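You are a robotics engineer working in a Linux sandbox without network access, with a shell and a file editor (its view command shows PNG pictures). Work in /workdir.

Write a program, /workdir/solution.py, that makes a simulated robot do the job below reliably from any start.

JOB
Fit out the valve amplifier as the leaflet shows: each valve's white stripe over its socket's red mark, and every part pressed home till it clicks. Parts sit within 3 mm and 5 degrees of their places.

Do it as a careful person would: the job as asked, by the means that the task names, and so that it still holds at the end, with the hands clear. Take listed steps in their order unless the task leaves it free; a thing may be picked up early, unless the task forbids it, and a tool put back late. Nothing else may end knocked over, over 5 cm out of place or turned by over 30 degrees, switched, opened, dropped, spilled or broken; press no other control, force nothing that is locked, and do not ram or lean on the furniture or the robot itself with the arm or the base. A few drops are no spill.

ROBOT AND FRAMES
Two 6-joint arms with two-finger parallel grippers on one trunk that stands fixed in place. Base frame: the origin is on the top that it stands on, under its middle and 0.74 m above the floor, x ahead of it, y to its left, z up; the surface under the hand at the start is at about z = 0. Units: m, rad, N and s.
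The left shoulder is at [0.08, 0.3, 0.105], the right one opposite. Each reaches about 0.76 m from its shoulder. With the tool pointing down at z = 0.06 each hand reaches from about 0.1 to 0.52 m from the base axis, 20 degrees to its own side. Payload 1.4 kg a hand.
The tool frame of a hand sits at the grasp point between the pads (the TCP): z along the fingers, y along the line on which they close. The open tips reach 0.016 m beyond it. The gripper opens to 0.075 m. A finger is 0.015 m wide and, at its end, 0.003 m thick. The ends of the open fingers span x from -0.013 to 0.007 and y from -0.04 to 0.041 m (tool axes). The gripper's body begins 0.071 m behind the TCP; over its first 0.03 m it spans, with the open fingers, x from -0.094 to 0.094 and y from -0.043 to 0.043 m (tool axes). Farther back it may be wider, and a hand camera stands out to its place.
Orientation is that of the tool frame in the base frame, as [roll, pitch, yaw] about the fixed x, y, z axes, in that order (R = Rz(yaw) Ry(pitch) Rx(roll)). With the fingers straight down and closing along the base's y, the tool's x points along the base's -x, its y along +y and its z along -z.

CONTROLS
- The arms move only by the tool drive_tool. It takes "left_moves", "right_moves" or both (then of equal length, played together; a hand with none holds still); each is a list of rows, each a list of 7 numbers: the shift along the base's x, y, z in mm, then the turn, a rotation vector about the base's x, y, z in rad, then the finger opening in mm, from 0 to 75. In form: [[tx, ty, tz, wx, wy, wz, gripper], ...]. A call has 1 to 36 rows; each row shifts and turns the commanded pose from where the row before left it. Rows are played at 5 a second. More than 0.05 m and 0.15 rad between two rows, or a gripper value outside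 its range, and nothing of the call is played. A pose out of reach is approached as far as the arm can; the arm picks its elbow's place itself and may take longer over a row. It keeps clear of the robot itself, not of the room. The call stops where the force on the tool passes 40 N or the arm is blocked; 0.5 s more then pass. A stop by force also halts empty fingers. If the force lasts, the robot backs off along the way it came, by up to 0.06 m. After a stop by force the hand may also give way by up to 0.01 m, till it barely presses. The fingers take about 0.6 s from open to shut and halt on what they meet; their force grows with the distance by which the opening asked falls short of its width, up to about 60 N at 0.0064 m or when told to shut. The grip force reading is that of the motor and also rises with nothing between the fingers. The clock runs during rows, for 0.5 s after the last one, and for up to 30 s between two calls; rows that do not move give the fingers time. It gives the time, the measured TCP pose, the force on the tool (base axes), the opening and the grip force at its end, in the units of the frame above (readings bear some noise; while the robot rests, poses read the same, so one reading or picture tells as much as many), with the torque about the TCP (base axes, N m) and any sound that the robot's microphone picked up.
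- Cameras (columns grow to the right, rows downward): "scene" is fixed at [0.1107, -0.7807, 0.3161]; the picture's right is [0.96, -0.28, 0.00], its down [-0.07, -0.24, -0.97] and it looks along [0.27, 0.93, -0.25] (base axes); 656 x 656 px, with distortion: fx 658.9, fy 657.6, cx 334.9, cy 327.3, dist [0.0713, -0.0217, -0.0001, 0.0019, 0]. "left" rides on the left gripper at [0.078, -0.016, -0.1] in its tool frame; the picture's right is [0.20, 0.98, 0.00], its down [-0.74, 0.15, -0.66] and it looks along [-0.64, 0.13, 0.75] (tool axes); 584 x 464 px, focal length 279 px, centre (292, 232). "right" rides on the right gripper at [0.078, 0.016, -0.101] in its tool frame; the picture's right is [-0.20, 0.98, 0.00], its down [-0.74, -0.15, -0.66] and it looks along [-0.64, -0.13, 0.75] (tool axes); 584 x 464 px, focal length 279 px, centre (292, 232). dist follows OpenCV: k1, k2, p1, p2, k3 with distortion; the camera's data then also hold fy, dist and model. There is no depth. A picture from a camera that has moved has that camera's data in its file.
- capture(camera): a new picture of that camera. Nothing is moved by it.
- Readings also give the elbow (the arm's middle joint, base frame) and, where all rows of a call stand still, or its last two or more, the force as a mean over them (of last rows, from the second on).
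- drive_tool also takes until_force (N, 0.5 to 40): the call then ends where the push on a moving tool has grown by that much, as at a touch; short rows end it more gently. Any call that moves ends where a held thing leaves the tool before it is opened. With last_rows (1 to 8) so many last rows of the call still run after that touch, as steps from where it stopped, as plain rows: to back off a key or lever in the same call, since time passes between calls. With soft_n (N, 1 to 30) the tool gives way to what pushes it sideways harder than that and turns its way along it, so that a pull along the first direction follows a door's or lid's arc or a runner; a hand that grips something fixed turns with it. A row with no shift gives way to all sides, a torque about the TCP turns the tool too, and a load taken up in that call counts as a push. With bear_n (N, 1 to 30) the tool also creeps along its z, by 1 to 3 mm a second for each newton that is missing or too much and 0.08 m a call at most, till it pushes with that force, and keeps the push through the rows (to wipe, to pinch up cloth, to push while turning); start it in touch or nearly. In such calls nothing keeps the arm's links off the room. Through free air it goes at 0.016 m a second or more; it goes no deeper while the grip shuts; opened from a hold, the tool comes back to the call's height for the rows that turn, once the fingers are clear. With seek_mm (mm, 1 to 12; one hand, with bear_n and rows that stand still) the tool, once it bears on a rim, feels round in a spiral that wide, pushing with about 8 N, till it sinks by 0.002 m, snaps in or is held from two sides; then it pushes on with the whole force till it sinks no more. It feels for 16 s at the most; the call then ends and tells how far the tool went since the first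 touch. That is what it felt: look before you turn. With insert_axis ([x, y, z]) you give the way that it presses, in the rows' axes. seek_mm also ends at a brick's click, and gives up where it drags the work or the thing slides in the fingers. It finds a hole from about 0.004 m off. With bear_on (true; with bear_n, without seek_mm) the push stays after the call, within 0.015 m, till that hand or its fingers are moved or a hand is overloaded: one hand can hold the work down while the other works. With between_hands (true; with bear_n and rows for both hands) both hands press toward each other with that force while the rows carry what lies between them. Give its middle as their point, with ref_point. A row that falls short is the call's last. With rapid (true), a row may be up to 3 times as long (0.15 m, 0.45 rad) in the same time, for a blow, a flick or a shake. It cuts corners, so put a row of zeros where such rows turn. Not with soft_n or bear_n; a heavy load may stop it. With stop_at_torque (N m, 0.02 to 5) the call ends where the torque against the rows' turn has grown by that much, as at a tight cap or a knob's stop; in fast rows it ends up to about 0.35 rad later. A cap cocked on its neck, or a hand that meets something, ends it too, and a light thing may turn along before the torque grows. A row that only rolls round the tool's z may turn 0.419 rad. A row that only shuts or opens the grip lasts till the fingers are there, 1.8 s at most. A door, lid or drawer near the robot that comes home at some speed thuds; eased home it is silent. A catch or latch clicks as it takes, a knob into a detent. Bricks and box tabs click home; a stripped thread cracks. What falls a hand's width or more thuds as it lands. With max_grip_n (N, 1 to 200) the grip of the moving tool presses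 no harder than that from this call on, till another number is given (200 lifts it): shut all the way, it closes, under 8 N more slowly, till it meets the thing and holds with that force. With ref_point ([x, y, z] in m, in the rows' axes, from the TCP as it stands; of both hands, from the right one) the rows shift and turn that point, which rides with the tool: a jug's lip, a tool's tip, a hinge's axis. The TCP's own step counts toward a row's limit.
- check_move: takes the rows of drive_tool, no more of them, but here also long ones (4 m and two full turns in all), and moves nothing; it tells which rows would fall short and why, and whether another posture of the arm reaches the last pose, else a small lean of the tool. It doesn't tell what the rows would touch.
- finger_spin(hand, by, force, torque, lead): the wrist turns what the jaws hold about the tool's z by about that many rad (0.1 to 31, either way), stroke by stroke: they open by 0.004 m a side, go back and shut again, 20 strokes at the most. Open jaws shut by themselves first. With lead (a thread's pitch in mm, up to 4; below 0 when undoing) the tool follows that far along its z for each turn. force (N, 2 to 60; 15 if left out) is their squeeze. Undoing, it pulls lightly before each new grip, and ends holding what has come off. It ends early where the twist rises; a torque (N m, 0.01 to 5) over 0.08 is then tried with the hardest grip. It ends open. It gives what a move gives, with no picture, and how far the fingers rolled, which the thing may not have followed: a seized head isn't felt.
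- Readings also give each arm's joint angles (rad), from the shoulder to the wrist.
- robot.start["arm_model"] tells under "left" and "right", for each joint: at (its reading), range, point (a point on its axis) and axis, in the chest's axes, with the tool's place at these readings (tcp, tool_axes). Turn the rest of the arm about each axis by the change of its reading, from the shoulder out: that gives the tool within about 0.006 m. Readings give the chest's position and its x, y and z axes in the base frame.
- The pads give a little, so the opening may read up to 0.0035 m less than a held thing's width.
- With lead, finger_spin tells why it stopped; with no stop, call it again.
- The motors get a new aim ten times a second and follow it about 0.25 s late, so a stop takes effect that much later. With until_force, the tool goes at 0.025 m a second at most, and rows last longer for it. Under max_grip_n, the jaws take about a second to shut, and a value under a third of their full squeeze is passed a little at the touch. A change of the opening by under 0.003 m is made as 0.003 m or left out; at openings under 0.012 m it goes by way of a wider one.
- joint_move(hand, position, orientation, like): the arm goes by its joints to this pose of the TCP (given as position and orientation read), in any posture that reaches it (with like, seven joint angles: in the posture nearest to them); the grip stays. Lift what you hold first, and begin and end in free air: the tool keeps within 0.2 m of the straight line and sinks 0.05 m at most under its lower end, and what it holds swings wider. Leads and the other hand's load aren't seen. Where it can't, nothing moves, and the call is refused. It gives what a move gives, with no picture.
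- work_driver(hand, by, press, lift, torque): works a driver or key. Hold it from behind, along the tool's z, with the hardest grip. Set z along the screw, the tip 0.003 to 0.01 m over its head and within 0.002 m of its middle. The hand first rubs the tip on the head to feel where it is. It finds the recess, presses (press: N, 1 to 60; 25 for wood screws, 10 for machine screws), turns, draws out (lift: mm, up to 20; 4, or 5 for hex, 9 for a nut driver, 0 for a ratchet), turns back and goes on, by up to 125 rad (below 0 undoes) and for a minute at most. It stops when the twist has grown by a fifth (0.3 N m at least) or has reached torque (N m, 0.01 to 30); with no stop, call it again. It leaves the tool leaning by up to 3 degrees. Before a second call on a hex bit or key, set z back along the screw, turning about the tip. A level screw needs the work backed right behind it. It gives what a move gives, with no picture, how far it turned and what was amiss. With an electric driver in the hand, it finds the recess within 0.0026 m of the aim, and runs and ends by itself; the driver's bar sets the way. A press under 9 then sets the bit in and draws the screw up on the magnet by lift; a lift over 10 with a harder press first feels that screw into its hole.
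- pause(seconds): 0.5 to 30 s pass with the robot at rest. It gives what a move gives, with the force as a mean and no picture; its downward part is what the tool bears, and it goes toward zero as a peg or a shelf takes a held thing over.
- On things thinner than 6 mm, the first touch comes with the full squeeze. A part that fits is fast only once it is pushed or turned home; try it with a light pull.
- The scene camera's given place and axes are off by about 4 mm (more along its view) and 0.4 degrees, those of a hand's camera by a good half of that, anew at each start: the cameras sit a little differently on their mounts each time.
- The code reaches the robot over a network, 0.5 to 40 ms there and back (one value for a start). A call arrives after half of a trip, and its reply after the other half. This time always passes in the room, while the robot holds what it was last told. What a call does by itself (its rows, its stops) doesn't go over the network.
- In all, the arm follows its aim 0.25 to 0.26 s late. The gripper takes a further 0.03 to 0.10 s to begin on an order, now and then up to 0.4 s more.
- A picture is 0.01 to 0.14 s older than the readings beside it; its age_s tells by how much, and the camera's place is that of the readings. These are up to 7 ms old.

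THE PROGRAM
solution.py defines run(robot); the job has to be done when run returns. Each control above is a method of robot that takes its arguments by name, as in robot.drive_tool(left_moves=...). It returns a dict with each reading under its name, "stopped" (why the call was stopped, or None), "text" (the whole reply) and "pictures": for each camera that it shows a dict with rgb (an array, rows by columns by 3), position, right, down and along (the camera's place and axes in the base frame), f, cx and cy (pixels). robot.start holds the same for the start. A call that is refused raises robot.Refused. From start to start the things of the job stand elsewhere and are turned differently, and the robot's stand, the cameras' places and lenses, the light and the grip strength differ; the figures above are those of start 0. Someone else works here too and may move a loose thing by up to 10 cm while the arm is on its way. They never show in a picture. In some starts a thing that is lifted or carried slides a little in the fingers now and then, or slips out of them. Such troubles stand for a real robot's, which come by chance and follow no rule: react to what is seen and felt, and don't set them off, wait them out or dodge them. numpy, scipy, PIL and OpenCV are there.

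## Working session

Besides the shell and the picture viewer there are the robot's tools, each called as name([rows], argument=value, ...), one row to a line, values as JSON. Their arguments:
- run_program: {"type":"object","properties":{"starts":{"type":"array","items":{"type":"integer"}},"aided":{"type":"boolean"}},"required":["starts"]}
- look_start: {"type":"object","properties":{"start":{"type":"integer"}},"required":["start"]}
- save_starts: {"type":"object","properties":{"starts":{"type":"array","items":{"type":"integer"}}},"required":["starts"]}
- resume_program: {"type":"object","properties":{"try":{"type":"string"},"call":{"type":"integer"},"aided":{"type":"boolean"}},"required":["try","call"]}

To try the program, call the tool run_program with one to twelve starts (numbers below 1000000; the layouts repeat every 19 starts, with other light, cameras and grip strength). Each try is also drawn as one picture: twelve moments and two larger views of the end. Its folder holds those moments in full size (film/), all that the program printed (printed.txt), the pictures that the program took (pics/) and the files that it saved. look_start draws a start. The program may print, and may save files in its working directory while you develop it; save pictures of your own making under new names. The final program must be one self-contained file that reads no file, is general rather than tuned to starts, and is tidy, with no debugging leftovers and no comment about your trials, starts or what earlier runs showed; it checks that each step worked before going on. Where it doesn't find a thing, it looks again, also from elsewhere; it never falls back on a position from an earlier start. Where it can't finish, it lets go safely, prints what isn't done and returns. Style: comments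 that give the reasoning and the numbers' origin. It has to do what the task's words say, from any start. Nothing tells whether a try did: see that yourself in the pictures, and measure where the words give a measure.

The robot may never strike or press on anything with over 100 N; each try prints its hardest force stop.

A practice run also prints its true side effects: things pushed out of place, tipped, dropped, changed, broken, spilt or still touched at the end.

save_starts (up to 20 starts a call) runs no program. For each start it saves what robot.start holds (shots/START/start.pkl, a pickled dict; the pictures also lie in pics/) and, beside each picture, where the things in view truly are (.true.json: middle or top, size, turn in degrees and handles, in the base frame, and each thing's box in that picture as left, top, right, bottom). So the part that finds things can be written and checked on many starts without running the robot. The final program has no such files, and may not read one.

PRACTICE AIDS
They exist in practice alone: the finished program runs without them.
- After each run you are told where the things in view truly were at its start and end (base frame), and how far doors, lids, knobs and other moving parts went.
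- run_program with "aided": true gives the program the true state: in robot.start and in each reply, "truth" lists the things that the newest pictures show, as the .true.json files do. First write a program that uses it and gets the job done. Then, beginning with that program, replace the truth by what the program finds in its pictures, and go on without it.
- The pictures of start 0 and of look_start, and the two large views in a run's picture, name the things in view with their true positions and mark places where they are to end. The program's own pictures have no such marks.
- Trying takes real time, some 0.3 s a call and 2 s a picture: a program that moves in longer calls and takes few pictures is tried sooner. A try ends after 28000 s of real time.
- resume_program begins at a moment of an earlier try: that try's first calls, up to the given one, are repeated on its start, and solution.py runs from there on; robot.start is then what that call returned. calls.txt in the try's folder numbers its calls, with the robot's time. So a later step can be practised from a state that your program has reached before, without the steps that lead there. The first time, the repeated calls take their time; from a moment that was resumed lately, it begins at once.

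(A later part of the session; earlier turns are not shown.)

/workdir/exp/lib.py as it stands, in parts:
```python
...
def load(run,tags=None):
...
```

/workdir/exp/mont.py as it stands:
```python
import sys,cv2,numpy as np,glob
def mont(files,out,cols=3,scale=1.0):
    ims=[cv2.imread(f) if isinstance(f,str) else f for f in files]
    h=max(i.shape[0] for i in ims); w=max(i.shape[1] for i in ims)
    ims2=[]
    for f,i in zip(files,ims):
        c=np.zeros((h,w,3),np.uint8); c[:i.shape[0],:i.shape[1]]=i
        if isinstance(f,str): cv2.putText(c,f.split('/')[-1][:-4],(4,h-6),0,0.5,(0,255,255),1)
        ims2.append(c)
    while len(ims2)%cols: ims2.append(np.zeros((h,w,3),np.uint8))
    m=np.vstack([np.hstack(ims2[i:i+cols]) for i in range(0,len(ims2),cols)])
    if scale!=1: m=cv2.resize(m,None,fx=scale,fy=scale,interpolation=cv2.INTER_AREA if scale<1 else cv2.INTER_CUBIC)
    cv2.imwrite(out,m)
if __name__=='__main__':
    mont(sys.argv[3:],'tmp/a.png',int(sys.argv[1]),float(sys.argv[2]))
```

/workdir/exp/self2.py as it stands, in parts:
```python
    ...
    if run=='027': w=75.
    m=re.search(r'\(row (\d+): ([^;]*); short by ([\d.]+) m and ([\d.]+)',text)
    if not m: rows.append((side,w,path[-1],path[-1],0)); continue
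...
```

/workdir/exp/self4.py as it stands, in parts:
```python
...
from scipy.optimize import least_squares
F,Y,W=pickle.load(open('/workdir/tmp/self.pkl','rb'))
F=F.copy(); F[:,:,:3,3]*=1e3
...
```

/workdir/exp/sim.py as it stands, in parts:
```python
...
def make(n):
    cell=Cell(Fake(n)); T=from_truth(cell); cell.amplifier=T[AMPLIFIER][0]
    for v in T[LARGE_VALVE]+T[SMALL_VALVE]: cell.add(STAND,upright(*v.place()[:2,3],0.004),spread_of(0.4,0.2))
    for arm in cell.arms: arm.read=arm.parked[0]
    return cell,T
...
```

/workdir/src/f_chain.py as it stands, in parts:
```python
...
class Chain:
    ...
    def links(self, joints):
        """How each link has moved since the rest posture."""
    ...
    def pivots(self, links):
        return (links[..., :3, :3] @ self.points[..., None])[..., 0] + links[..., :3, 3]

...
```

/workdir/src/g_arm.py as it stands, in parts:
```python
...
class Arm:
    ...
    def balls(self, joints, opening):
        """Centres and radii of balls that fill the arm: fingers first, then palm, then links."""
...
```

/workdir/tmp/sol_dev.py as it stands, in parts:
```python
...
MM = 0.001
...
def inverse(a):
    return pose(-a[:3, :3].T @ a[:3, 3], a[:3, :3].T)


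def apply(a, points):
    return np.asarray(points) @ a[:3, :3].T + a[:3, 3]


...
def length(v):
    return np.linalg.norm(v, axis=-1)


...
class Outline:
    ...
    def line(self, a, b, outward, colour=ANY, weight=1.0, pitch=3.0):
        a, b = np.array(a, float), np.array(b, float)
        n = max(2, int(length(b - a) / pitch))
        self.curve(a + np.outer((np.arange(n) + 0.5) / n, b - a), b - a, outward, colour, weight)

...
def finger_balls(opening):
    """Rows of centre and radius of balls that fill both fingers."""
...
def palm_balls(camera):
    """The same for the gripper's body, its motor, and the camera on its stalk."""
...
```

View /workdir/tmp/a.png

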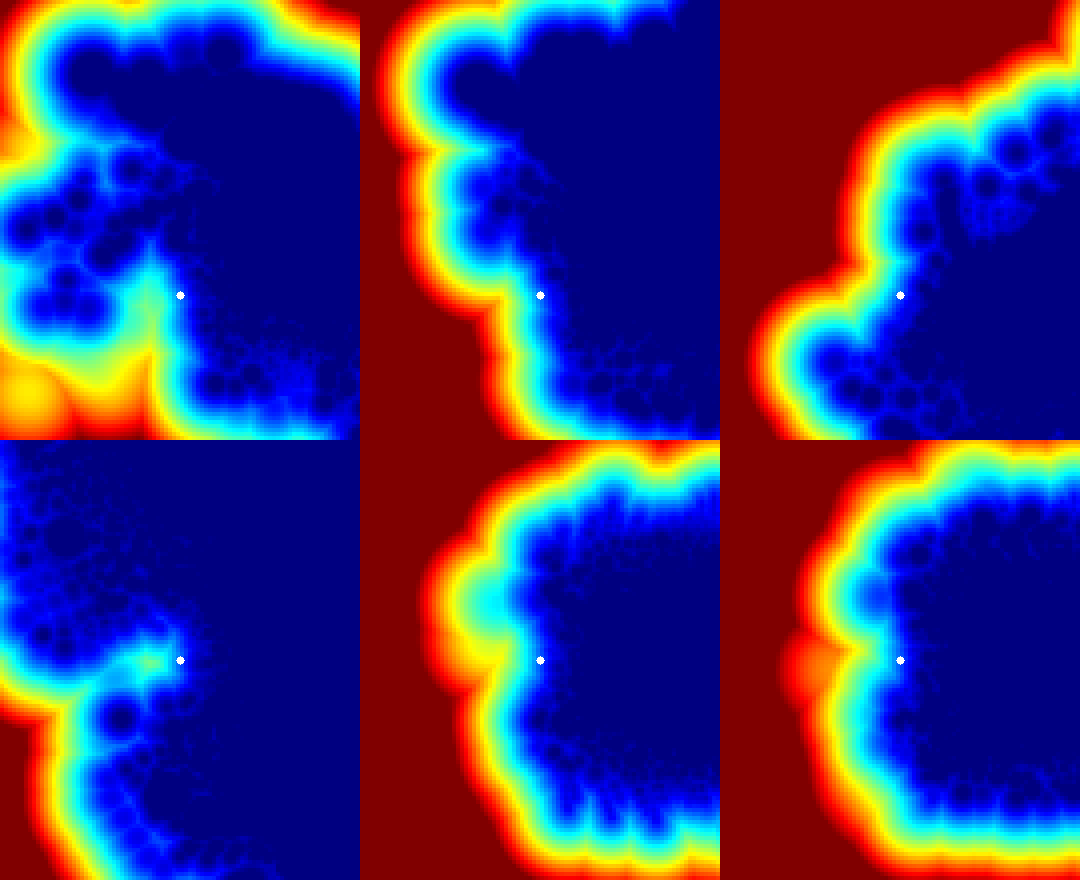

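```bash
cd /workdir/exp && python3 - <<'E'
import pickle,collections,re
from lib import *
from sim import make
cell,T=make(1); A={a.side:a for a in cell.arms}
D=pickle.load(open('/workdir/runs/028_start20/chk.pkl','rb'))
print(collections.Counter(re.sub(r'[-\d.]+','#',d[3].split('(')[-1])[:70] for d in D).most_common(12))
ds=[]
for side,path,w,text in D:
    m=re.search(r'\(row (\d+): ([^;]*); short by ([\d.]+) m and ([\d.]+)',text)
    n=int(m.group(1))-1 if m else 36
    arm=A[side]; c,r=arm.balls(path[n],0.075); sh=arm.chain.pivots(arm.chain.links(path[n]))[1]
    d=(length(c[:-12]-sh)-r[:-12]); ds.append((d.min(),side,n,w,path[n].round(2),text[:200],np.argmin(d)))
ds.sort(key=lambda d:d[0])
for d in ds[:12]: print(d)
print(np.percentile([d[0] for d in ds],[1,5,10,25,50]))
E
```

```text
[("row #: the arm would meet the robot's body; short by # m and # rad; no", 804), ('every row is in reach', 542), ("row #: the arm would meet the robot's body; short by # m and # rad; an", 3), ('# is at the shoulder); short by # m and # rad; no clear posture reache', 1)]
(np.float64(0.00846027635265593), 'right', 36, 0.0, array([ 0.08, -0.75,  2.54,  1.28,  1.65,  0.85]), 'every row is in reach', np.int64(106))
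(np.float64(0.008665207848378743), 'right', 34, 0.0, array([ 1.76, -0.79,  2.37,  1.5 ,  1.46, -1.05]), "right hand would fall short: row 35, 36 (row 35: the arm would meet the robot's body; short by 0.004 m and 0.0 rad; no clear posture reaches the last pose from here; it does with the tool turned by [-", np.int64(57))
(np.float64(0.010076897567701078), 'left', 34, 0.0, array([-0.37, -0.84,  2.38,  1.49,  1.39, -1.03]), "left hand would fall short: row 35, 36 (row 35: the arm would meet the robot's body; short by 0.003 m and 0.0 rad; no clear posture reaches the last pose from here; it does with the tool turned by [0.", np.int64(56))
(np.float64(0.01069525797238512), 'right', 35, 0.0, array([-0.26, -0.78,  2.38,  1.48,  1.67,  1.  ]), "right hand would fall short: row 36 (row 36: the arm would meet the robot's body; short by 0.004 m and 0.0 rad; no clear posture reaches the last pose from here; it does with the tool turned by [0.122", np.int64(56))
(np.float64(0.01101155078435458), 'right', 36, 0.0, array([ 0.1 , -0.77,  2.39,  1.48,  1.5 , -1.03]), 'every row is in reach', np.int64(67))
(np.float64(0.011602895508436111), 'left', 29, 0.0, array([ 0.24, -0.76,  2.49,  1.45,  1.32, -1.7 ]), "left hand would fall short: row 30, 31, 32, 33, 34, 35, 36 (row 30: the arm would meet the robot's body; short by 0.004 m and 0.0 rad; no clear posture reaches the last pose from here)", np.int64(94))
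(np.float64(0.01467333163737078), 'left', 36, 75.0, array([ 0.57, -0.72,  2.53,  1.32,  1.65,  1.44]), 'every row is in reach', np.int64(105))
(np.float64(0.014882049858534791), 'right', 28, 0.0, array([ 0.57, -0.76,  2.47,  1.4 ,  1.23, -1.47]), "right hand would fall short: row 29, 30, 31, 32, 33, 34, 35, 36 (row 29: the arm would meet the robot's body; short by 0.004 m and 0.0 rad; no clear posture reaches the last pose from here)", np.int64(107))
(np.float64(0.014913889029034138), 'right', 33, 0.0, array([ 0.91, -0.72,  2.52,  1.35,  1.69,  1.69]), "right hand would fall short: row 34, 35, 36 (row 34: the arm would meet the robot's body; short by 0.003 m and 0.0 rad; no clear posture reaches the last pose from here)", np.int64(102))
(np.float64(0.014952368564140379), 'right', 29, 0.0, array([ 0.57, -0.36,  2.5 ,  1.35,  1.85, -0.65]), "right hand would fall short: row 30, 31, 32, 33, 34, 35, 36 (row 30: the arm would meet the robot's body; short by 0.004 m and 0.0 rad; no clear posture reaches the last pose from here; it does with t", np.int64(107))
(np.float64(0.015353852929307044), 'right', 34, 0.0, array([-0.11, -0.41,  2.48,  1.32,  1.75, -0.61]), "right hand would fall short: row 35, 36 (row 35: the arm would meet the robot's body; short by 0.005 m and 0.0 rad; no clear posture reaches the last pose from here; it does with the tool turned by [0", np.int64(107))
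(np.float64(0.01575078150120074), 'left', 27, 0.0, array([-0.41, -0.7 ,  2.52,  1.29,  1.68,  1.23]), "left hand would fall short: row 28, 29, 30, 31, 32, 33, 34, 35, 36 (row 28: the arm would meet the robot's body; short by 0.003 m and 0.0 rad; no clear posture reaches the last pose from here; it does", np.int64(107))
[0.017 0.026 0.032 0.042 0.052]
```

```bash
cd /workdir/exp && cat > self5.py <<'E'
import pickle,sys
from lib import *
from scipy.optimize import least_squares
F,Y,W=pickle.load(open('/workdir/tmp/self.pkl','rb'))
F=F.copy(); F[:,:,:3,3]*=1e3
def to(fr,P): return P@np.swapaxes(fr[:,:3,:3],1,2)+fr[:,None,:3,3]
def seg(P,a,b):
    d=b-a; t=np.clip(((P-a[:,None])*d[:,None]).sum(-1)/((d*d).sum(-1)[:,None]+1e-9),0,1)
    return length(P-a[:,None]-t[...,None]*d[:,None])
# the shoulder point and the post's axis, in the tool frame
sh=to(np.linalg.inv(F[:,7])@F[:,2],np.array([[80,-300,105.]]))[:,0]
tcp=F[:,7,:3,3]; own=length(tcp[:,:2]-[60,-300])<length(tcp[:,:2])*0.9
im=np.full((900,1500,3),255,np.uint8)
for k,(lo,hi) in enumerate(((-200,-130),(-130,-100),(-100,-70),(-70,-40),(-40,0),(0,80))):
    ox,oy=250+500*(k%3),225+450*(k//3)
    cv2.line(im,(ox-200,oy),(ox+200,oy),(0,0,0)); cv2.line(im,(ox,oy-200),(ox,oy+200),(0,0,0)); cv2.circle(im,(ox,oy),120,(200,200,200))
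    for p,y in zip(sh[own],Y[own]):
        if lo<=p[2]<hi and abs(p[:2]).max()<180: cv2.circle(im,(int(ox+1.2*p[0]),int(oy-1.2*p[1])),3,(0,0,255) if y else (0,160,0),-1)
    cv2.putText(im,f'{lo}..{hi}',(ox-220,oy-200),0,0.6,(0,0,0))
cv2.imwrite('/workdir/tmp/a.png',im)
E
time python3 self5.py
```

```text
real	0m0.542s
user	0m0.675s
sys	0m0.047s
```

View /workdir/tmp/a.png

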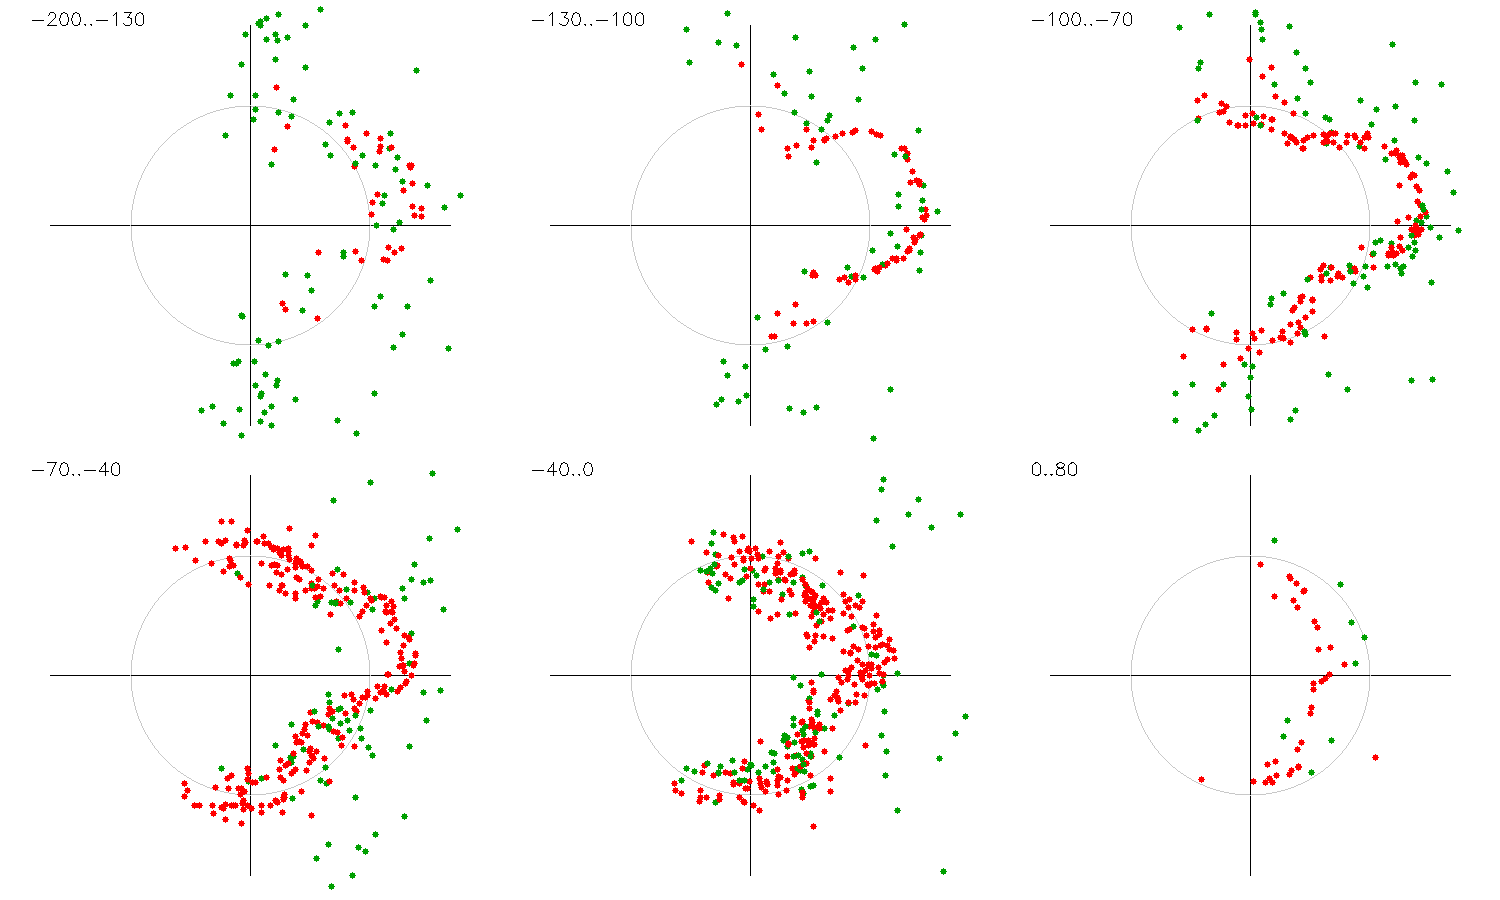

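```bash
cd /workdir/exp && cat > self6.py <<'E'
import pickle,sys
from lib import *
from scipy.optimize import least_squares
F,Y,W=pickle.load(open('/workdir/tmp/self.pkl','rb'))
F=F.copy(); F[:,:,:3,3]*=1e3
def to(fr,P): return P@np.swapaxes(fr[:,:3,:3],1,2)+fr[:,None,:3,3]
def seg(P,a,b):
    d=b-a; t=np.clip(((P-a[:,None])*d[:,None]).sum(-1)/((d*d).sum(-1)[:,None]+1e-9),0,1)
    return length(P-a[:,None]-t[...,None]*d[:,None])
HB={w:np.vstack([finger_balls(w*MM),palm_balls(np.array([78,16,-101])*MM)])*1e3 for w in (0,45,75)}
H=np.array([HB[w] for w in W]); R=H[0,:,3]
P=H[...,:3]@np.swapaxes(F[:,7,:3,:3],1,2)+F[:,7,None,:3,3]
BF=[0,1,2,0,0]
def caps(x):
    return [(0,[60,-300,0],[60,-300,x[0]],x[1]),(1,[x[2],-300-x[3],x[4]],[x[2],-300+x[3],x[4]],x[5]),(2,[x[6],-300,x[7]],[x[8],-300,369],x[9]),
            (0,[x[10],0,0],[x[10],0,x[11]],x[12]),(0,[x[13],0,80],[x[14],0,640],x[15])]
x0=np.array([50,50,80,20,105,45,80,130,80,40,0,60,60,-12,-217,44.])
def gaps(x):
    out=[]
    for f,a,b,r in caps(x):
        e=to(F[:,f],np.array([a,b],float)); out.append(seg(P,e[:,0],e[:,1])-r-R)
    return np.stack(out,1)
def res(x):
    g=gaps(x).min((1,2))
    return np.r_[np.where(Y==1,g,np.minimum(g,0)),(x-x0)*0.08]
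x=least_squares(res,x0,loss='soft_l1',f_scale=2,max_nfev=25,diff_step=1e-3).x
G=gaps(x); g=G.min((1,2))
print(x); print(np.percentile(g[Y==1],[0,1,5,25,50,75,95,99,100]),np.percentile(g[Y==0],[0,1,5]))
b=G.min(2).argmin(1); h=G.min(1).argmin(1)
for k in range(5): s=(Y==1)&(b==k); print(k,s.sum(),np.percentile(g[s],[0,5,50,95,100]) if s.any() else '')
for k in np.unique(h[Y==1]):
    s=(Y==1)&(h==k)
    if s.sum()>4: print(k,H[0,k].round(),s.sum(),np.percentile(g[s],[0,10,50,90,100]).round())
E
time python3 self6.py
```

```text
[  49.831   49.791   77.838   -0.      96.923   47.476   86.865  128.473   41.275   34.825  -13.455   68.367   46.698  -17.691 -215.357   33.376]
[-21.846 -13.73   -7.055  -2.218   0.352   3.003  18.498  34.057  52.214] [-29.013 -20.285  -6.612]
0 6 [-13.453 -11.745   6.385  43.641  52.214]
1 619 [-13.488  -6.697   0.346  18.792  52.026]
2 213 [-13.082  -4.677   0.153  11.339  34.434]
3 81 [-21.846  -6.913   0.904  16.522  33.422]
4 61 [-19.081 -17.214   0.622  23.278  29.326]
1 [-5. 39. 14.  2.] 9 [-18. -16.   1.   9.  10.]
6 [  5. -39.  14.   2.] 8 [-13.  -9.  -2.   1.   2.]
7 [ 5. 39. 14.  2.] 12 [-6. -3.  2.  4. 14.]
37 [ 6. 41.  3.  3.] 5 [-6. -4.  0.  3.  3.]
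46 [  6. -41.  -1.   4.] 10 [-2. -1.  1.  2.  2.]
56 [  5. -42.  -6.   4.] 5 [-8. -5.  1.  3.  3.]
57 [ 5. 42. -6.  4.] 5 [-1. -1.  0.  2.  2.]
66 [  5. -43. -12.   5.] 8 [-3. -2.  1. 18. 42.]
67 [  5.  43. -12.   5.] 8 [-5. -2.  1.  2.  2.]
76 [  5. -43. -19.   6.] 9 [-6. -2. -0.  1.  2.]
77 [  5.  43. -19.   6.] 6 [-1. -0.  1.  2.  2.]
86 [  4. -45. -27.   7.] 11 [-5. -2. -0.  3. 10.]
87 [  4.  45. -27.   7.] 13 [-3. -1.  2.  4. 20.]
98 [-85. -51. -51.  14.] 16 [-14.  -9.   1.   4.  12.]
99 [-85.  51. -51.  14.] 18 [-17.  -9.  -2.  12.  18.]
100 [-63. -51. -51.  14.] 7 [-1. -1.  2.  9. 11.]
101 [-63.  51. -51.  14.] 7 [-4. -3. -1.  3.  6.]
102 [-42. -51. -51.  14.] 10 [-3. -2.  1. 17. 19.]
103 [-42.  51. -51.  14.] 10 [-0. -0.  1.  2.  7.]
104 [-21. -51. -51.  14.] 19 [-3. -1.  0. 17. 30.]
105 [-21.  51. -51.  14.] 21 [-7. -3.  1. 19. 37.]
106 [  1. -51. -51.  14.] 85 [-11.  -5.   0.  19.  47.]
107 [  1.  51. -51.  14.] 97 [-7. -2.  1. 17. 30.]
108 [-82. -35. -78.  16.] 6 [-19. -12.   4.  26.  33.]
111 [-82.  35. -78.  16.] 5 [ 0.  2.  8. 23. 29.]
116 [-43. -35. -78.  16.] 5 [-10. -10.  -8.  16.  26.]
123 [-24.  35. -78.  16.] 10 [-10.  -6.  -1.   6.  10.]
124 [ -4. -35. -78.  16.] 51 [-8. -7. -2. 15. 26.]
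127 [ -4.  35. -78.  16.] 47 [-13. -11.  -3.   8.  33.]
133 [  85.   16. -107.   18.] 406 [-22.  -4.   0.   7.  52.]
real	0m31.479s
user	0m31.276s
sys	0m1.558s
```

```bash
cd /workdir/exp && cat >> self6.py <<'E'
out=np.flatnonzero((Y==1)&(g>10))
np.set_printoptions(precision=0)
for i in out[np.argsort(-g[out])][:60]:
    sh=apply(inverse(F[i,7])@F[i,2],[80,-300,105.]); w=apply(F[i,4],[20,-300,614.]); w5=apply(F[i,5],[-19,-300,688.]); el=apply(F[i,2],[80,-300,369.])
    print(int(W[i]),'%.0f'%g[i],b[i],'tcp',F[i,7,:3,3],'z',F[i,7,:3,2]*10,'x',F[i,7,:3,0]*10,'sh',sh,'wrist',w,w5,'el',el,G[i].min(1))
E
python3 self6.py | tail -60
```

```text
0 52 0 tcp [ 188. -465.   32.] z [ 8. -2. -5.] x [-5.  1. -8.] sh [  22.  114. -170.] wrist [  72. -407.  225.] [  79. -475.  176.] el [  47. -178.  327.] [ 52.  58.  63. 361. 380.]
75 52 1 tcp [159. -72.  55.] z [ 5.  6. -6.] x [-4. -5. -8.] sh [ 100.  -45. -208.] wrist [  84. -211.  240.] [ 106. -132.  222.] el [  21. -446.  306.] [59. 52. 80. 72. 88.]
0 47 1 tcp [  57. -180.   65.] z [-3. -2. -9.] x [-7. -6.  4.] sh [ 67. -86. -15.] wrist [149. -89. 270.] [153. -79. 187.] el [  59. -303.  368.] [ 61.  47.  48.  95. 108.]
45 42 1 tcp [  99. -177.   67.] z [-5. -2. -8.] x [-8. -2.  6.] sh [ 67. -97.  -1.] wrist [ 249. -113.  244.] [ 246. -116.  161.] el [  93. -268.  368.] [ 50.  42.  48. 130. 144.]
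0 39 1 tcp [  38. -102.   77.] z [-6.  7. -3.] x [  2.  -2. -10.] sh [  13.   97. -162.] wrist [ 120. -233.  230.] [ 163. -186.  176.] el [ -40. -412.  307.] [39. 39. 46. 50. 65.]
0 39 1 tcp [ 214. -197.  105.] z [ 9.  0. -4.] x [-4. -0. -9.] sh [  56.  -78. -143.] wrist [  70. -233.  273.] [  80. -167.  224.] el [  32. -483.  272.] [ 50.  39.  52. 144. 160.]
75 37 1 tcp [ 213. -246.   21.] z [ 4. -4. -8.] x [ 5. -6.  6.] sh [  -7.  134. -106.] wrist [ 138. -128.  205.] [ 144. -112.  123.] el [  59. -303.  368.] [ 38.  37.  56. 131. 143.]
75 36 1 tcp [ 151. -126.   31.] z [ 5.  3. -8.] x [-7. -5. -6.] sh [  86.  -75. -154.] wrist [  91. -197.  255.] [ 111. -130.  211.] el [  21. -432.  317.] [ 46.  36.  66.  90. 107.]
75 36 1 tcp [  79. -151.   59.] z [ -3.  -1. -10.] x [-9. -2.  3.] sh [  53. -126.  -32.] wrist [ 177. -114.  276.] [188. -95. 196.] el [  52. -313.  367.] [58. 36. 44. 81. 94.]
75 34 2 tcp [ 133. -400.   53.] z [ -0.   2. -10.] x [-1. 10.  2.] sh [ 96. -59. -29.] wrist [ 146. -498.  276.] [ 155. -517.  195.] el [  52. -282.  366.] [ 48.  39.  34. 328. 338.]
75 34 2 tcp [  95. -164.   72.] z [  1.  -3. -10.] x [ 4. -9.  3.] sh [94. 83. -7.] wrist [ 56. -65. 291.] [ 56. -47. 209.] el [  60. -306.  368.] [59. 46. 34. 46. 53.]
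75 33 3 tcp [ 144. -138.   26.] z [ 4. -2. -9.] x [ 8. -4.  5.] sh [ 28. 166. -75.] wrist [ 40. -64. 223.] [ 38. -47. 142.] el [  57. -269.  369.] [72. 59. 74. 33. 46.]
75 33 1 tcp [ 199. -393.   26.] z [ 6.  2. -8.] x [-7. -3. -6.] sh [  23.  116. -120.] wrist [ 127. -408.  256.] [ 153. -450.  189.] el [  -0. -203.  333.] [ 44.  33.  56. 332. 347.]
75 30 1 tcp [ 182. -407.   33.] z [  2.   2. -10.] x [8. 5. 3.] sh [ -26. -137.  -82.] wrist [ 110. -461.  255.] [ 120. -492.  178.] el [  41. -240.  356.] [ 45.  30.  54. 343. 358.]
75 30 1 tcp [ 141. -165.   26.] z [  0.  -0. -10.] x [ 8. -5.  0.] sh [ -1. 138. -79.] wrist [ 103. -141.  266.] [ 113. -103.  192.] el [  41. -370.  352.] [46. 30. 54. 74. 91.]
75 29 4 tcp [  -9. -174.   91.] z [ -0.  -2. -10.] x [ -1. -10.   2.] sh [104. -69.   2.] wrist [ -8. -94. 321.] [-17. -67. 242.] el [  70. -330.  364.] [71. 53. 57. 47. 29.]
45 29 1 tcp [  58. -158.   54.] z [-4.  1. -9.] x [-9.  1.  5.] sh [  -7. -124.  -61.] wrist [ 185. -160.  254.] [ 197. -147.  172.] el [  33. -330.  362.] [ 50.  29.  37.  98. 110.]
45 29 2 tcp [ 113. -188.   63.] z [ 2. -4. -9.] x [ 4. -8.  5.] sh [75. 85. -8.] wrist [ 67. -49. 256.] [ 67. -46. 173.] el [  61. -275.  369.] [46. 38. 29. 54. 68.]
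45 28 1 tcp [ 120. -109.   64.] z [ 5.  6. -6.] x [-4. -5. -8.] sh [  75.  -63. -158.] wrist [  57. -236.  258.] [  53. -158.  229.] el [  69. -488.  267.] [38. 28. 63. 84. 98.]
45 28 3 tcp [  60. -101.   69.] z [ 6.  0. -8.] x [-8. -0. -6.] sh [  -9. -179.  -39.] wrist [ -9. -92. 301.] [-17. -69. 221.] el [  68. -323.  365.] [111.  85.  92.  28.  34.]
45 28 2 tcp [ 125. -398.   39.] z [  0.   2. -10.] x [ 0. 10.  2.] sh [ 87. -60. -53.] wrist [ 127. -476.  270.] [ 137. -503.  191.] el [  43. -257.  361.] [ 46.  30.  28. 311. 323.]
75 28 1 tcp [112. -85.  92.] z [-2.  9. -4.] x [ 1. -4. -9.] sh [  62.   71. -181.] wrist [  93. -264.  239.] [ 150. -203.  229.] el [ -78. -449.  246.] [33. 28. 59. 67. 82.]
75 27 1 tcp [ 122. -169.   57.] z [  1.  -1. -10.] x [ 6. -8.  1.] sh [ 55. 116. -42.] wrist [  85. -116.  292.] [ 89. -82. 215.] el [  52. -357.  357.] [54. 27. 40. 77. 87.]
45 27 1 tcp [  88. -177.   73.] z [ -2.  -0. -10.] x [-10.  -2.   2.] sh [  44. -102.  -23.] wrist [ 175. -150.  298.] [ 191. -130.  218.] el [  26. -344.  358.] [ 49.  27.  34. 123. 135.]
0 26 4 tcp [ 16. -99.  67.] z [ -1.  -0. -10.] x [10.  3. -1.] sh [-17. 186. -37.] wrist [  -8. -106.  311.] [-21. -69. 237.] el [  74. -339.  362.] [130.  97. 100.  40.  26.]
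75 26 1 tcp [  57. -147.   55.] z [ -1.  -0. -10.] x [-10.  -1.   1.] sh [  15. -134.  -48.] wrist [ 116. -135.  291.] [ 128. -101.  216.] el [  37. -367.  353.] [55. 26. 41. 63. 75.]
45 26 1 tcp [ 181. -183.   61.] z [ 7.  1. -7.] x [-7. -1. -7.] sh [  53.  -80. -124.] wrist [  80. -225.  273.] [  96. -162.  221.] el [  16. -469.  284.] [ 49.  26.  46. 130. 145.]
0 25 2 tcp [  90. -189.   62.] z [  0.   0. -10.] x [-7. -7. -1.] sh [ 77. -52. -47.] wrist [ 114. -169.  305.] [ 130. -130.  233.] el [  19. -400.  336.] [ 55.  28.  25. 127. 137.]
75 25 1 tcp [  95. -163.   52.] z [ -2.  -0. -10.] x [-10.  -1.   2.] sh [  51. -117.  -42.] wrist [ 185. -140.  275.] [ 201. -121.  195.] el [  39. -326.  364.] [ 49.  25.  38. 101. 116.]
0 25 1 tcp [ 108. -217.   69.] z [-6.  0. -8.] x [-8.  0.  6.] sh [ 42. -76. -16.] wrist [ 272. -207.  246.] [ 268. -209.  162.] el [  70. -296.  369.] [ 38.  25.  27. 192. 199.]
75 25 1 tcp [  55. -149.   70.] z [-5.  1. -8.] x [-8.  1.  5.] sh [  -8. -133.  -47.] wrist [ 197. -142.  256.] [ 205. -134.  173.] el [  49. -313.  366.] [51. 25. 33. 75. 92.]
0 25 1 tcp [ 231. -294.   37.] z [ 7. -4. -6.] x [-5.  3. -8.] sh [  30.  -71. -151.] wrist [ 110. -264.  238.] [ 167. -224.  192.] el [ -94. -410.  267.] [ 38.  25.  37. 186. 206.]
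45 25 1 tcp [  88. -168.   72.] z [ -1.   0. -10.] x [10. -2. -1.] sh [ -7. 115. -33.] wrist [  65. -165.  316.] [  67. -124.  243.] el [  56. -416.  331.] [57. 25. 38. 77. 81.]
0 24 4 tcp [ 72. -68.  98.] z [  1.   1. -10.] x [9. 4. 2.] sh [-94. 190. -22.] wrist [  8. -96. 329.] [ -2. -57. 256.] el [  70. -339.  362.] [142. 107. 106.  47.  24.]
0 23 2 tcp [ 106. -215.   26.] z [-3. -1. -9.] x [-9. -3.  3.] sh [ 76. -58. -57.] wrist [ 216. -169.  238.] [ 227. -160.  156.] el [  50. -309.  367.] [ 36.  24.  23. 159. 174.]
45 23 4 tcp [ 20. -92. 106.] z [ 4.  1. -9.] x [-9. -2. -4.] sh [  11. -191.   -4.] wrist [ -6. -96. 350.] [-17. -61. 275.] el [  72. -336.  363.] [140. 106. 107.  28.  23.]
75 23 1 tcp [ 171. -204.   34.] z [ 3. -3. -9.] x [ 6. -7.  5.] sh [ 18. 131. -71.] wrist [ 98. -98. 233.] [101. -82. 151.] el [  59. -308.  368.] [ 39.  23.  43.  95. 109.]
75 22 1 tcp [ 205. -238.   30.] z [ 6. -2. -8.] x [-8.  2. -6.] sh [  47.  -82. -126.] wrist [ 126. -239.  260.] [ 173. -197.  205.] el [ -57. -408.  299.] [ 43.  22.  48. 145. 161.]
45 21 4 tcp [ -28. -102.   78.] z [ -1.  -1. -10.] x [ 7.  7. -2.] sh [-77. 182. -14.] wrist [ -40. -108.  323.] [-55. -77. 247.] el [  75. -329.  364.] [126.  94.  97.  34.  21.]
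45 21 4 tcp [ 62. -28. 172.] z [ 6.  4. -7.] x [-6. -4. -7.] sh [ 151. -204.  -64.] wrist [  -7. -100.  389.] [-25. -45. 329.] el [  73. -338.  362.] [206. 171. 165.  63.  21.]
45 21 1 tcp [ 101. -172.   56.] z [  0.  -0. -10.] x [-10.   2.  -0.] sh [  10. -114.  -49.] wrist [ 138. -179.  298.] [ 160. -146.  224.] el [   3. -388.  337.] [ 50.  21.  35. 107. 102.]
75 20 1 tcp [ 138. -200.   71.] z [  1.  -2. -10.] x [ 4. -9.  3.] sh [ 55.  97. -20.] wrist [ 110. -105.  292.] [116. -84. 212.] el [  50. -340.  362.] [ 37.  20.  27.  91. 104.]
75 20 1 tcp [  84. -162.   37.] z [  2.   1. -10.] x [-9. -5. -2.] sh [ 62. -93. -81.] wrist [  92. -165.  282.] [ 104. -118.  214.] el [  35. -405.  336.] [41. 20. 43. 79. 93.]
75 20 2 tcp [ 148. -213.   40.] z [  0.  -3. -10.] x [  1. -10.   3.] sh [ 78.  84. -46.] wrist [ 150. -113.  262.] [160. -94. 181.] el [  50. -320.  366.] [ 38.  24.  20. 101. 117.]
45 20 1 tcp [ 107. -177.   65.] z [ -1.   0. -10.] x [ 9. -3. -1.] sh [-13. 111. -39.] wrist [  85. -171.  309.] [  92. -132.  236.] el [  37. -418.  329.] [52. 20. 34. 84. 93.]
75 20 1 tcp [ 134. -192.   70.] z [ -0.   1. -10.] x [  2. -10.  -1.] sh [ 69.  84. -41.] wrist [ 125. -168.  313.] [ 144. -128.  242.] el [  14. -393.  338.] [ 48.  20.  30. 100. 111.]
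75 19 1 tcp [  19. -149.   55.] z [ -1.   0. -10.] x [-10.   0.   1.] sh [ -45. -129.  -53.] wrist [  72. -152.  292.] [  75. -113.  218.] el [  52. -399.  341.] [48. 19. 38. 52. 63.]
75 19 1 tcp [ 207. -258.   62.] z [ 3. -5. -8.] x [ 5. -7.  6.] sh [-24. 128. -67.] wrist [ 145. -130.  246.] [ 152. -118.  164.] el [  45. -330.  364.] [ 38.  19.  36. 156. 161.]
75 18 1 tcp [ 113. -162.   40.] z [-4.  2. -9.] x [ 8. -4. -5.] sh [-15. 128. -65.] wrist [ 151. -174.  282.] [ 170. -148.  204.] el [   8. -372.  346.] [ 40.  18.  39.  90. 103.]
75 18 1 tcp [  76. -166.   67.] z [  1.   1. -10.] x [-8. -5. -1.] sh [ 66. -89. -48.] wrist [  90. -164.  311.] [ 100. -118.  242.] el [  36. -409.  334.] [49. 18. 33. 86. 98.]
75 18 1 tcp [ 122. -170.   63.] z [ -1.   2. -10.] x [ 5. -8. -2.] sh [ 51. 108. -54.] wrist [ 115. -173.  309.] [ 134. -129.  240.] el [  15. -403.  333.] [ 51.  18.  35. 102. 110.]
45 18 3 tcp [151. -83.  51.] z [ 5.  1. -8.] x [8. 1. 5.] sh [ -73.  183. -110.] wrist [ 26. -99. 242.] [ 19. -62. 167.] el [  63. -315.  367.] [104.  88. 102.  18.  34.]
75 18 1 tcp [ 154. -199.   44.] z [ 2. -3. -9.] x [ 6. -7.  4.] sh [ 33. 122. -52.] wrist [ 95. -95. 252.] [ 98. -78. 170.] el [  57. -316.  366.] [ 41.  18.  34.  88. 102.]
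75 18 0 tcp [ 240. -304.   47.] z [ 7.  5. -6.] x [-5. -3. -8.] sh [  31.   82. -151.] wrist [ 119. -345.  242.] [ 172. -387.  194.] el [ -79. -193.  283.] [ 18.  26.  45. 282. 297.]
75 18 3 tcp [126. -92.  36.] z [ 0. -4. -9.] x [ 1. -9.  4.] sh [193.  83.   9.] wrist [119.  43. 239.] [121.  50. 156.] el [  81. -181.  349.] [143. 112.  80.  18.  41.]
45 17 4 tcp [ -38. -121.   90.] z [  1.   1. -10.] x [-8. -6. -1.] sh [  19. -183.  -18.] wrist [ -21. -112.  334.] [-37. -74. 262.] el [  78. -342.  361.] [127.  95.  99.  38.  17.]
0 17 1 tcp [  79. -188.   66.] z [  2.  -0. -10.] x [ 9. -3.  2.] sh [  7.  97. -38.] wrist [   8. -161.  297.] [  -2. -132.  219.] el [  95. -394.  340.] [58. 17. 20. 80. 83.]
75 17 1 tcp [ 108. -156.   49.] z [-4.  4. -8.] x [ 6. -5. -6.] sh [ 11. 123. -75.] wrist [ 156. -190.  285.] [ 180. -163.  210.] el [  -6. -375.  340.] [ 40.  17.  40. 107. 119.]
75 17 1 tcp [  41. -155.   73.] z [ -1.   0. -10.] x [-10.   1.   1.] sh [ -32. -123.  -37.] wrist [ 110. -159.  305.] [ 122. -125.  230.] el [  26. -395.  340.] [50. 17. 29. 75. 85.]
75 17 1 tcp [ 130. -193.   73.] z [ -0.   2. -10.] x [  2. -10.  -2.] sh [ 70.  75. -46.] wrist [ 122. -193.  318.] [ 147. -150.  251.] el [  -4. -411.  324.] [ 48.  17.  22. 109. 117.]
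```

```bash
cd /workdir/exp && python3 - <<'E'
import pickle,collections,re
D=pickle.load(open('/workdir/runs/028_start20/chk.pkl','rb'))
c=collections.Counter(); ex=[]
for side,path,w,text in D:
    m=re.search(r'short: row ([\d, ]+) \(row (\d+): ([^;]*); short by ([\d.]+) m and ([\d.]+)',text)
    if not m: continue
    rows=[int(a) for a in m.group(1).split(',')]
    k=rows==list(range(rows[0],37)); c[k]+=1
    if not k: ex.append((rows,m.group(4),m.group(5)))
print(c); print(*ex[:30],sep='\n')
print(collections.Counter(int(re.search(r'row (\d+)',d[3]).group(1)) for d in D if 'short' in d[3]))
E
```

```text
Counter({True: 744, False: 64})
([30, 35], '0.003', '0.0')
([33], '0.003', '0.0')
([23, 27, 33], '0.003', '0.0')
([20, 21, 22, 23, 24, 25, 26, 27, 28, 29, 30, 31, 32, 33, 34, 35], '0.005', '0.0')
([27, 31, 33], '0.003', '0.0')
([27], '0.003', '0.0')
([33, 35], '0.003', '0.0')
([23, 27], '0.003', '0.0')
([30, 33, 35], '0.003', '0.0')
([22, 23, 24, 25, 26, 27, 28, 29, 30, 31, 32, 33, 34, 36], '0.004', '0.0')
([30], '0.003', '0.0')
([30], '0.003', '0.0')
([30], '0.003', '0.0')
([28, 30, 33], '0.003', '0.0')
([24, 25, 26, 27, 28, 29, 30, 31], '0.003', '0.0')
([20], '0.003', '0.0')
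([7, 26, 27, 28, 29, 30, 31, 32, 33, 34, 35, 36], '0.029', '0.209')
([30, 33], '0.003', '0.0')
([30, 33], '0.003', '0.0')
([33], '0.003', '0.0')
([23], '0.003', '0.0')
([30], '0.003', '0.0')
([26, 27, 28, 29, 30, 31, 32, 33, 35, 36], '0.004', '0.0')
([24, 25, 26, 27, 28, 29, 30, 31, 32, 33, 34, 36], '0.004', '0.0')
([30, 33], '0.003', '0.0')
([33], '0.003', '0.0')
([27, 28, 31, 33], '0.003', '0.0')
([22, 23, 24, 25, 26, 27, 28, 29, 30, 31, 32, 34], '0.004', '0.0')
([33], '0.003', '0.0')
([19, 20, 21, 22, 23, 24, 25, 26, 27, 28, 29, 30, 31, 32, 33, 34, 35], '0.004', '0.0')
Counter({30: 75, 29: 69, 27: 58, 25: 58, 23: 56, 33: 55, 31: 50, 28: 46, 24: 46, 26: 41, 22: 35, 32: 33, 34: 27, 35: 27, 36: 25, 19: 24, 21: 23, 17: 19, 20: 11, 18: 9, 16: 5, 14: 5, 13: 5, 15: 2, 8: 1, 11: 1, 7: 1, 10: 1})
```

```bash
cd /workdir/exp && python3 - <<'E'
import re
s=open('self2.py').read()
s=s.replace("    n=int(m.group(1))\n","    rws=[int(a) for a in re.search(r'short: row ([\\d, ]+) ',text).group(1).split(',')]\n    if rws!=list(range(rws[0],37)): continue\n    n=int(m.group(1))\n")
open('self2.py','w').write(s)
E
python3 self2.py | head -1; cat > self7.py <<'E'
import pickle,sys
from lib import *
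from scipy.optimize import least_squares
F,Y,W=pickle.load(open('/workdir/tmp/self.pkl','rb'))
F=F.copy(); F[:,:,:3,3]*=1e3
def to(fr,P): return P@np.swapaxes(fr[:,:3,:3],1,2)+fr[:,None,:3,3]
def seg(P,a,b):
    d=b-a; t=np.clip(((P-a[:,None])*d[:,None]).sum(-1)/((d*d).sum(-1)[:,None]+1e-9),0,1)
    return length(P-a[:,None]-t[...,None]*d[:,None])
HB={w:np.vstack([finger_balls(w*MM),palm_balls(np.array([78,16,-101])*MM)])*1e3 for w in (0,45,75)}
H=np.array([HB[w] for w in W]); R=H[0,:,3]
P=H[...,:3]@np.swapaxes(F[:,7,:3,:3],1,2)+F[:,7,None,:3,3]
w4=to(F[:,4],np.array([[20,-300,614.]])); w5=to(F[:,5],np.array([[-19,-300,688.],[16,-300,688.],[-54,-300,688]]))
PW=np.concatenate([P,w4,w5[:,:2],(w4+w5[:,:1])/2],1); RW=np.r_[R,[36]*4]
def caps(x):
    return [(1,[x[2],-300-x[3],x[4]],[x[2],-300+x[3],x[4]],x[5]),(2,[x[6],-300,x[7]],[x[8],-300,369],x[9]),
            (0,[x[10],0,0],[x[10],0,x[11]],x[12]),(0,[x[13],0,80],[x[14],0,640],x[15])]
x0=np.array([36,100,80,10,100,45,80,130,50,35,0,60,50,-12,-217,36.,60,10])
def gaps(x):
    out=[length(np.maximum(np.abs(PW-[60,-300,0])-[x[0],x[1],x[16]],0))-x[17]-RW]
    for k,(f,a,b,r) in enumerate(caps(x)):
        e=to(F[:,f],np.array([a,b],float)); out.append(seg(PW,e[:,0],e[:,1])-r-RW)
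    return np.stack(out,1)
def res(x):
    g=gaps(x).min((1,2))
    return np.r_[np.where(Y==1,g,np.minimum(g,0)),(x-x0)*0.08]
x=least_squares(res,x0,loss='soft_l1',f_scale=2,max_nfev=25,diff_step=1e-3).x
G=gaps(x); g=G.min((1,2))
print(x); print(np.percentile(g[Y==1],[0,1,5,25,50,75,95,99,100]),np.percentile(g[Y==0],[0,1,5]))
b=G.min(2).argmin(1); h=G.min(1).argmin(1)
for k in range(5): s=(Y==1)&(b==k); print(k,s.sum(),np.percentile(g[s],[0,5,50,95,100]) if s.any() else '')
out=np.flatnonzero((Y==1)&(g>8))
np.set_printoptions(precision=0)
for i in out[np.argsort(-g[out])][:25]:
    print(int(W[i]),'%.0f'%g[i],b[i],h[i],PW[i,h[i]],'tcp',F[i,7,:3,3],'cam',PW[i,133],'wrist',PW[i,-4],G[i].min(1))
E
python3 self7.py
```

```text
1981 913
[  39.741  106.57    78.153   -0.      98.79    46.149   86.257  129.164   33.399   35.806   -5.184   55.451   45.713    5.796 -206.12    17.162   58.761   -3.07 ]
[-15.652 -10.001  -5.643  -1.817   0.491   2.471   6.78   18.893  25.786] [-28.611 -19.478  -5.172]
0 120 [-8.794 -6.245  0.445  6.42  22.046]
1 470 [-12.337  -6.067   0.591   4.837   8.386]
2 184 [-5.897 -4.19   0.025  8.012 11.505]
3 74 [-15.652  -9.319   0.841  14.159  20.071]
4 65 [-11.293  -4.994   0.054  22.035  25.786]
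0 26 4 141 [ -2. -57. 256.] tcp [ 72. -68.  98.] cam [140. -58. 217.] wrist [  8. -96. 329.] [102. 107. 106.  51.  26.]
45 24 4 141 [-17. -61. 275.] tcp [ 20. -92. 106.] cam [-101. -106.  170.] wrist [ -6. -96. 350.] [ 85. 107. 107.  31.  24.]
45 24 4 141 [-55. -77. 247.] tcp [ -28. -102.   78.] cam [ 55. -40. 168.] wrist [ -40. -108.  323.] [76. 95. 96. 42. 24.]
0 22 4 141 [-21. -69. 237.] tcp [ 16. -99.  67.] cam [113. -89. 164.] wrist [  -8. -106.  311.] [88. 98. 99. 48. 22.]
75 22 0 6 [  30. -184.   78.] tcp [  -9. -174.   91.] cam [ -29. -240.  210.] wrist [ -8. -94. 321.] [22. 54. 58. 59. 24.]
45 22 4 99 [  3. -47. 152.] tcp [ -38. -121.   90.] cam [-128. -166.  183.] wrist [ -21. -112.  334.] [71. 95. 98. 49. 22.]
45 21 4 141 [-17. -69. 221.] tcp [  60. -101.   69.] cam [-73. -93. 103.] wrist [ -9. -92. 301.] [63. 86. 91. 32. 21.]
45 21 4 127 [ -3. -30. 228.] tcp [ 62. -28. 172.] cam [-59. -92. 183.] wrist [  -7. -100.  389.] [164. 171. 165.  71.  21.]
45 20 3 104 [  6. -66.  98.] tcp [  16. -101.   43.] cam [ 127. -108.  125.] wrist [  17. -104.  289.] [56. 88. 95. 20. 28.]
75 19 3 58 [ 18. -59.  85.] tcp [ 54. -96.  77.] cam [ 128. -100.  193.] wrist [  -8. -105.  311.] [55. 76. 82. 19. 23.]
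45 16 3 108 [ 36. -63.  73.] tcp [151. -83.  51.] cam [168. -97. 187.] wrist [ 26. -99. 242.] [ 49.  90. 102.  16.  22.]
0 15 3 108 [-19. -62.  99.] tcp [  38. -131.   21.] cam [ 105. -184.  128.] wrist [  -1. -110.  262.] [40. 50. 55. 15. 23.]
75 14 0 107 [ 100. -173.   71.] tcp [ 144. -138.   26.] cam [ 159. -164.  160.] wrist [ 40. -64. 223.] [14. 61. 74. 25. 17.]
45 14 3 99 [ -6. -68.  82.] tcp [ -67. -144.   43.] cam [-135. -165.  161.] wrist [ -10. -110.  276.] [48. 84. 91. 14. 23.]
45 12 3 107 [ 37. -32. 103.] tcp [ 81. -51.  64.] cam [-47. -91.  93.] wrist [ 19. -93. 293.] [ 95. 120. 125.  12.  16.]
45 12 2 133 [ 114. -315.  167.] tcp [ 109. -201.   90.] cam [ 114. -315.  167.] wrist [ 102. -223.  334.] [ 17.  14.  12. 132. 134.]
75 11 3 133 [ 37. -62.  33.] tcp [174. -68.  21.] cam [ 37. -62.  33.] wrist [ 83. -88. 240.] [ 72. 124. 136.  11.  48.]
75 11 3 99 [65. -0. 49.] tcp [126. -92.  36.] cam [ 114. -128.  168.] wrist [119.  43. 239.] [ 87. 112.  82.  11.  36.]
45 11 2 133 [ 126. -310.  167.] tcp [ 156. -256.   44.] cam [ 126. -310.  167.] wrist [ 186. -169.  269.] [ 26.  12.  11. 158. 176.]
0 10 3 111 [ 22. -56.  92.] tcp [ -28. -146.   33.] cam [ -84. -174.  155.] wrist [ 30. -86. 259.] [48. 70. 77. 10. 25.]
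75 10 2 133 [  70. -357.  165.] tcp [ 175. -332.   80.] cam [  70. -357.  165.] wrist [ 168. -327.  324.] [ 59.  16.  10. 275. 294.]
0 10 2 133 [  80. -365.  167.] tcp [ 129. -372.   38.] cam [  80. -365.  167.] wrist [ 242. -362.  252.] [ 20.  17.  10. 310. 331.]
75 10 2 133 [  61. -351.  176.] tcp [ 166. -334.   89.] cam [  61. -351.  176.] wrist [ 161. -328.  334.] [ 55.  15.  10. 275. 293.]
0 10 2 133 [ 115. -316.  176.] tcp [ 149. -242.   64.] cam [ 115. -316.  176.] wrist [ 163. -189.  302.] [ 44.  23.  10. 160. 173.]
0 10 2 133 [ 135. -283.  149.] tcp [ 162. -230.   25.] cam [ 135. -283.  149.] wrist [ 188. -137.  248.] [ 39.  17.  10. 138. 156.]
```

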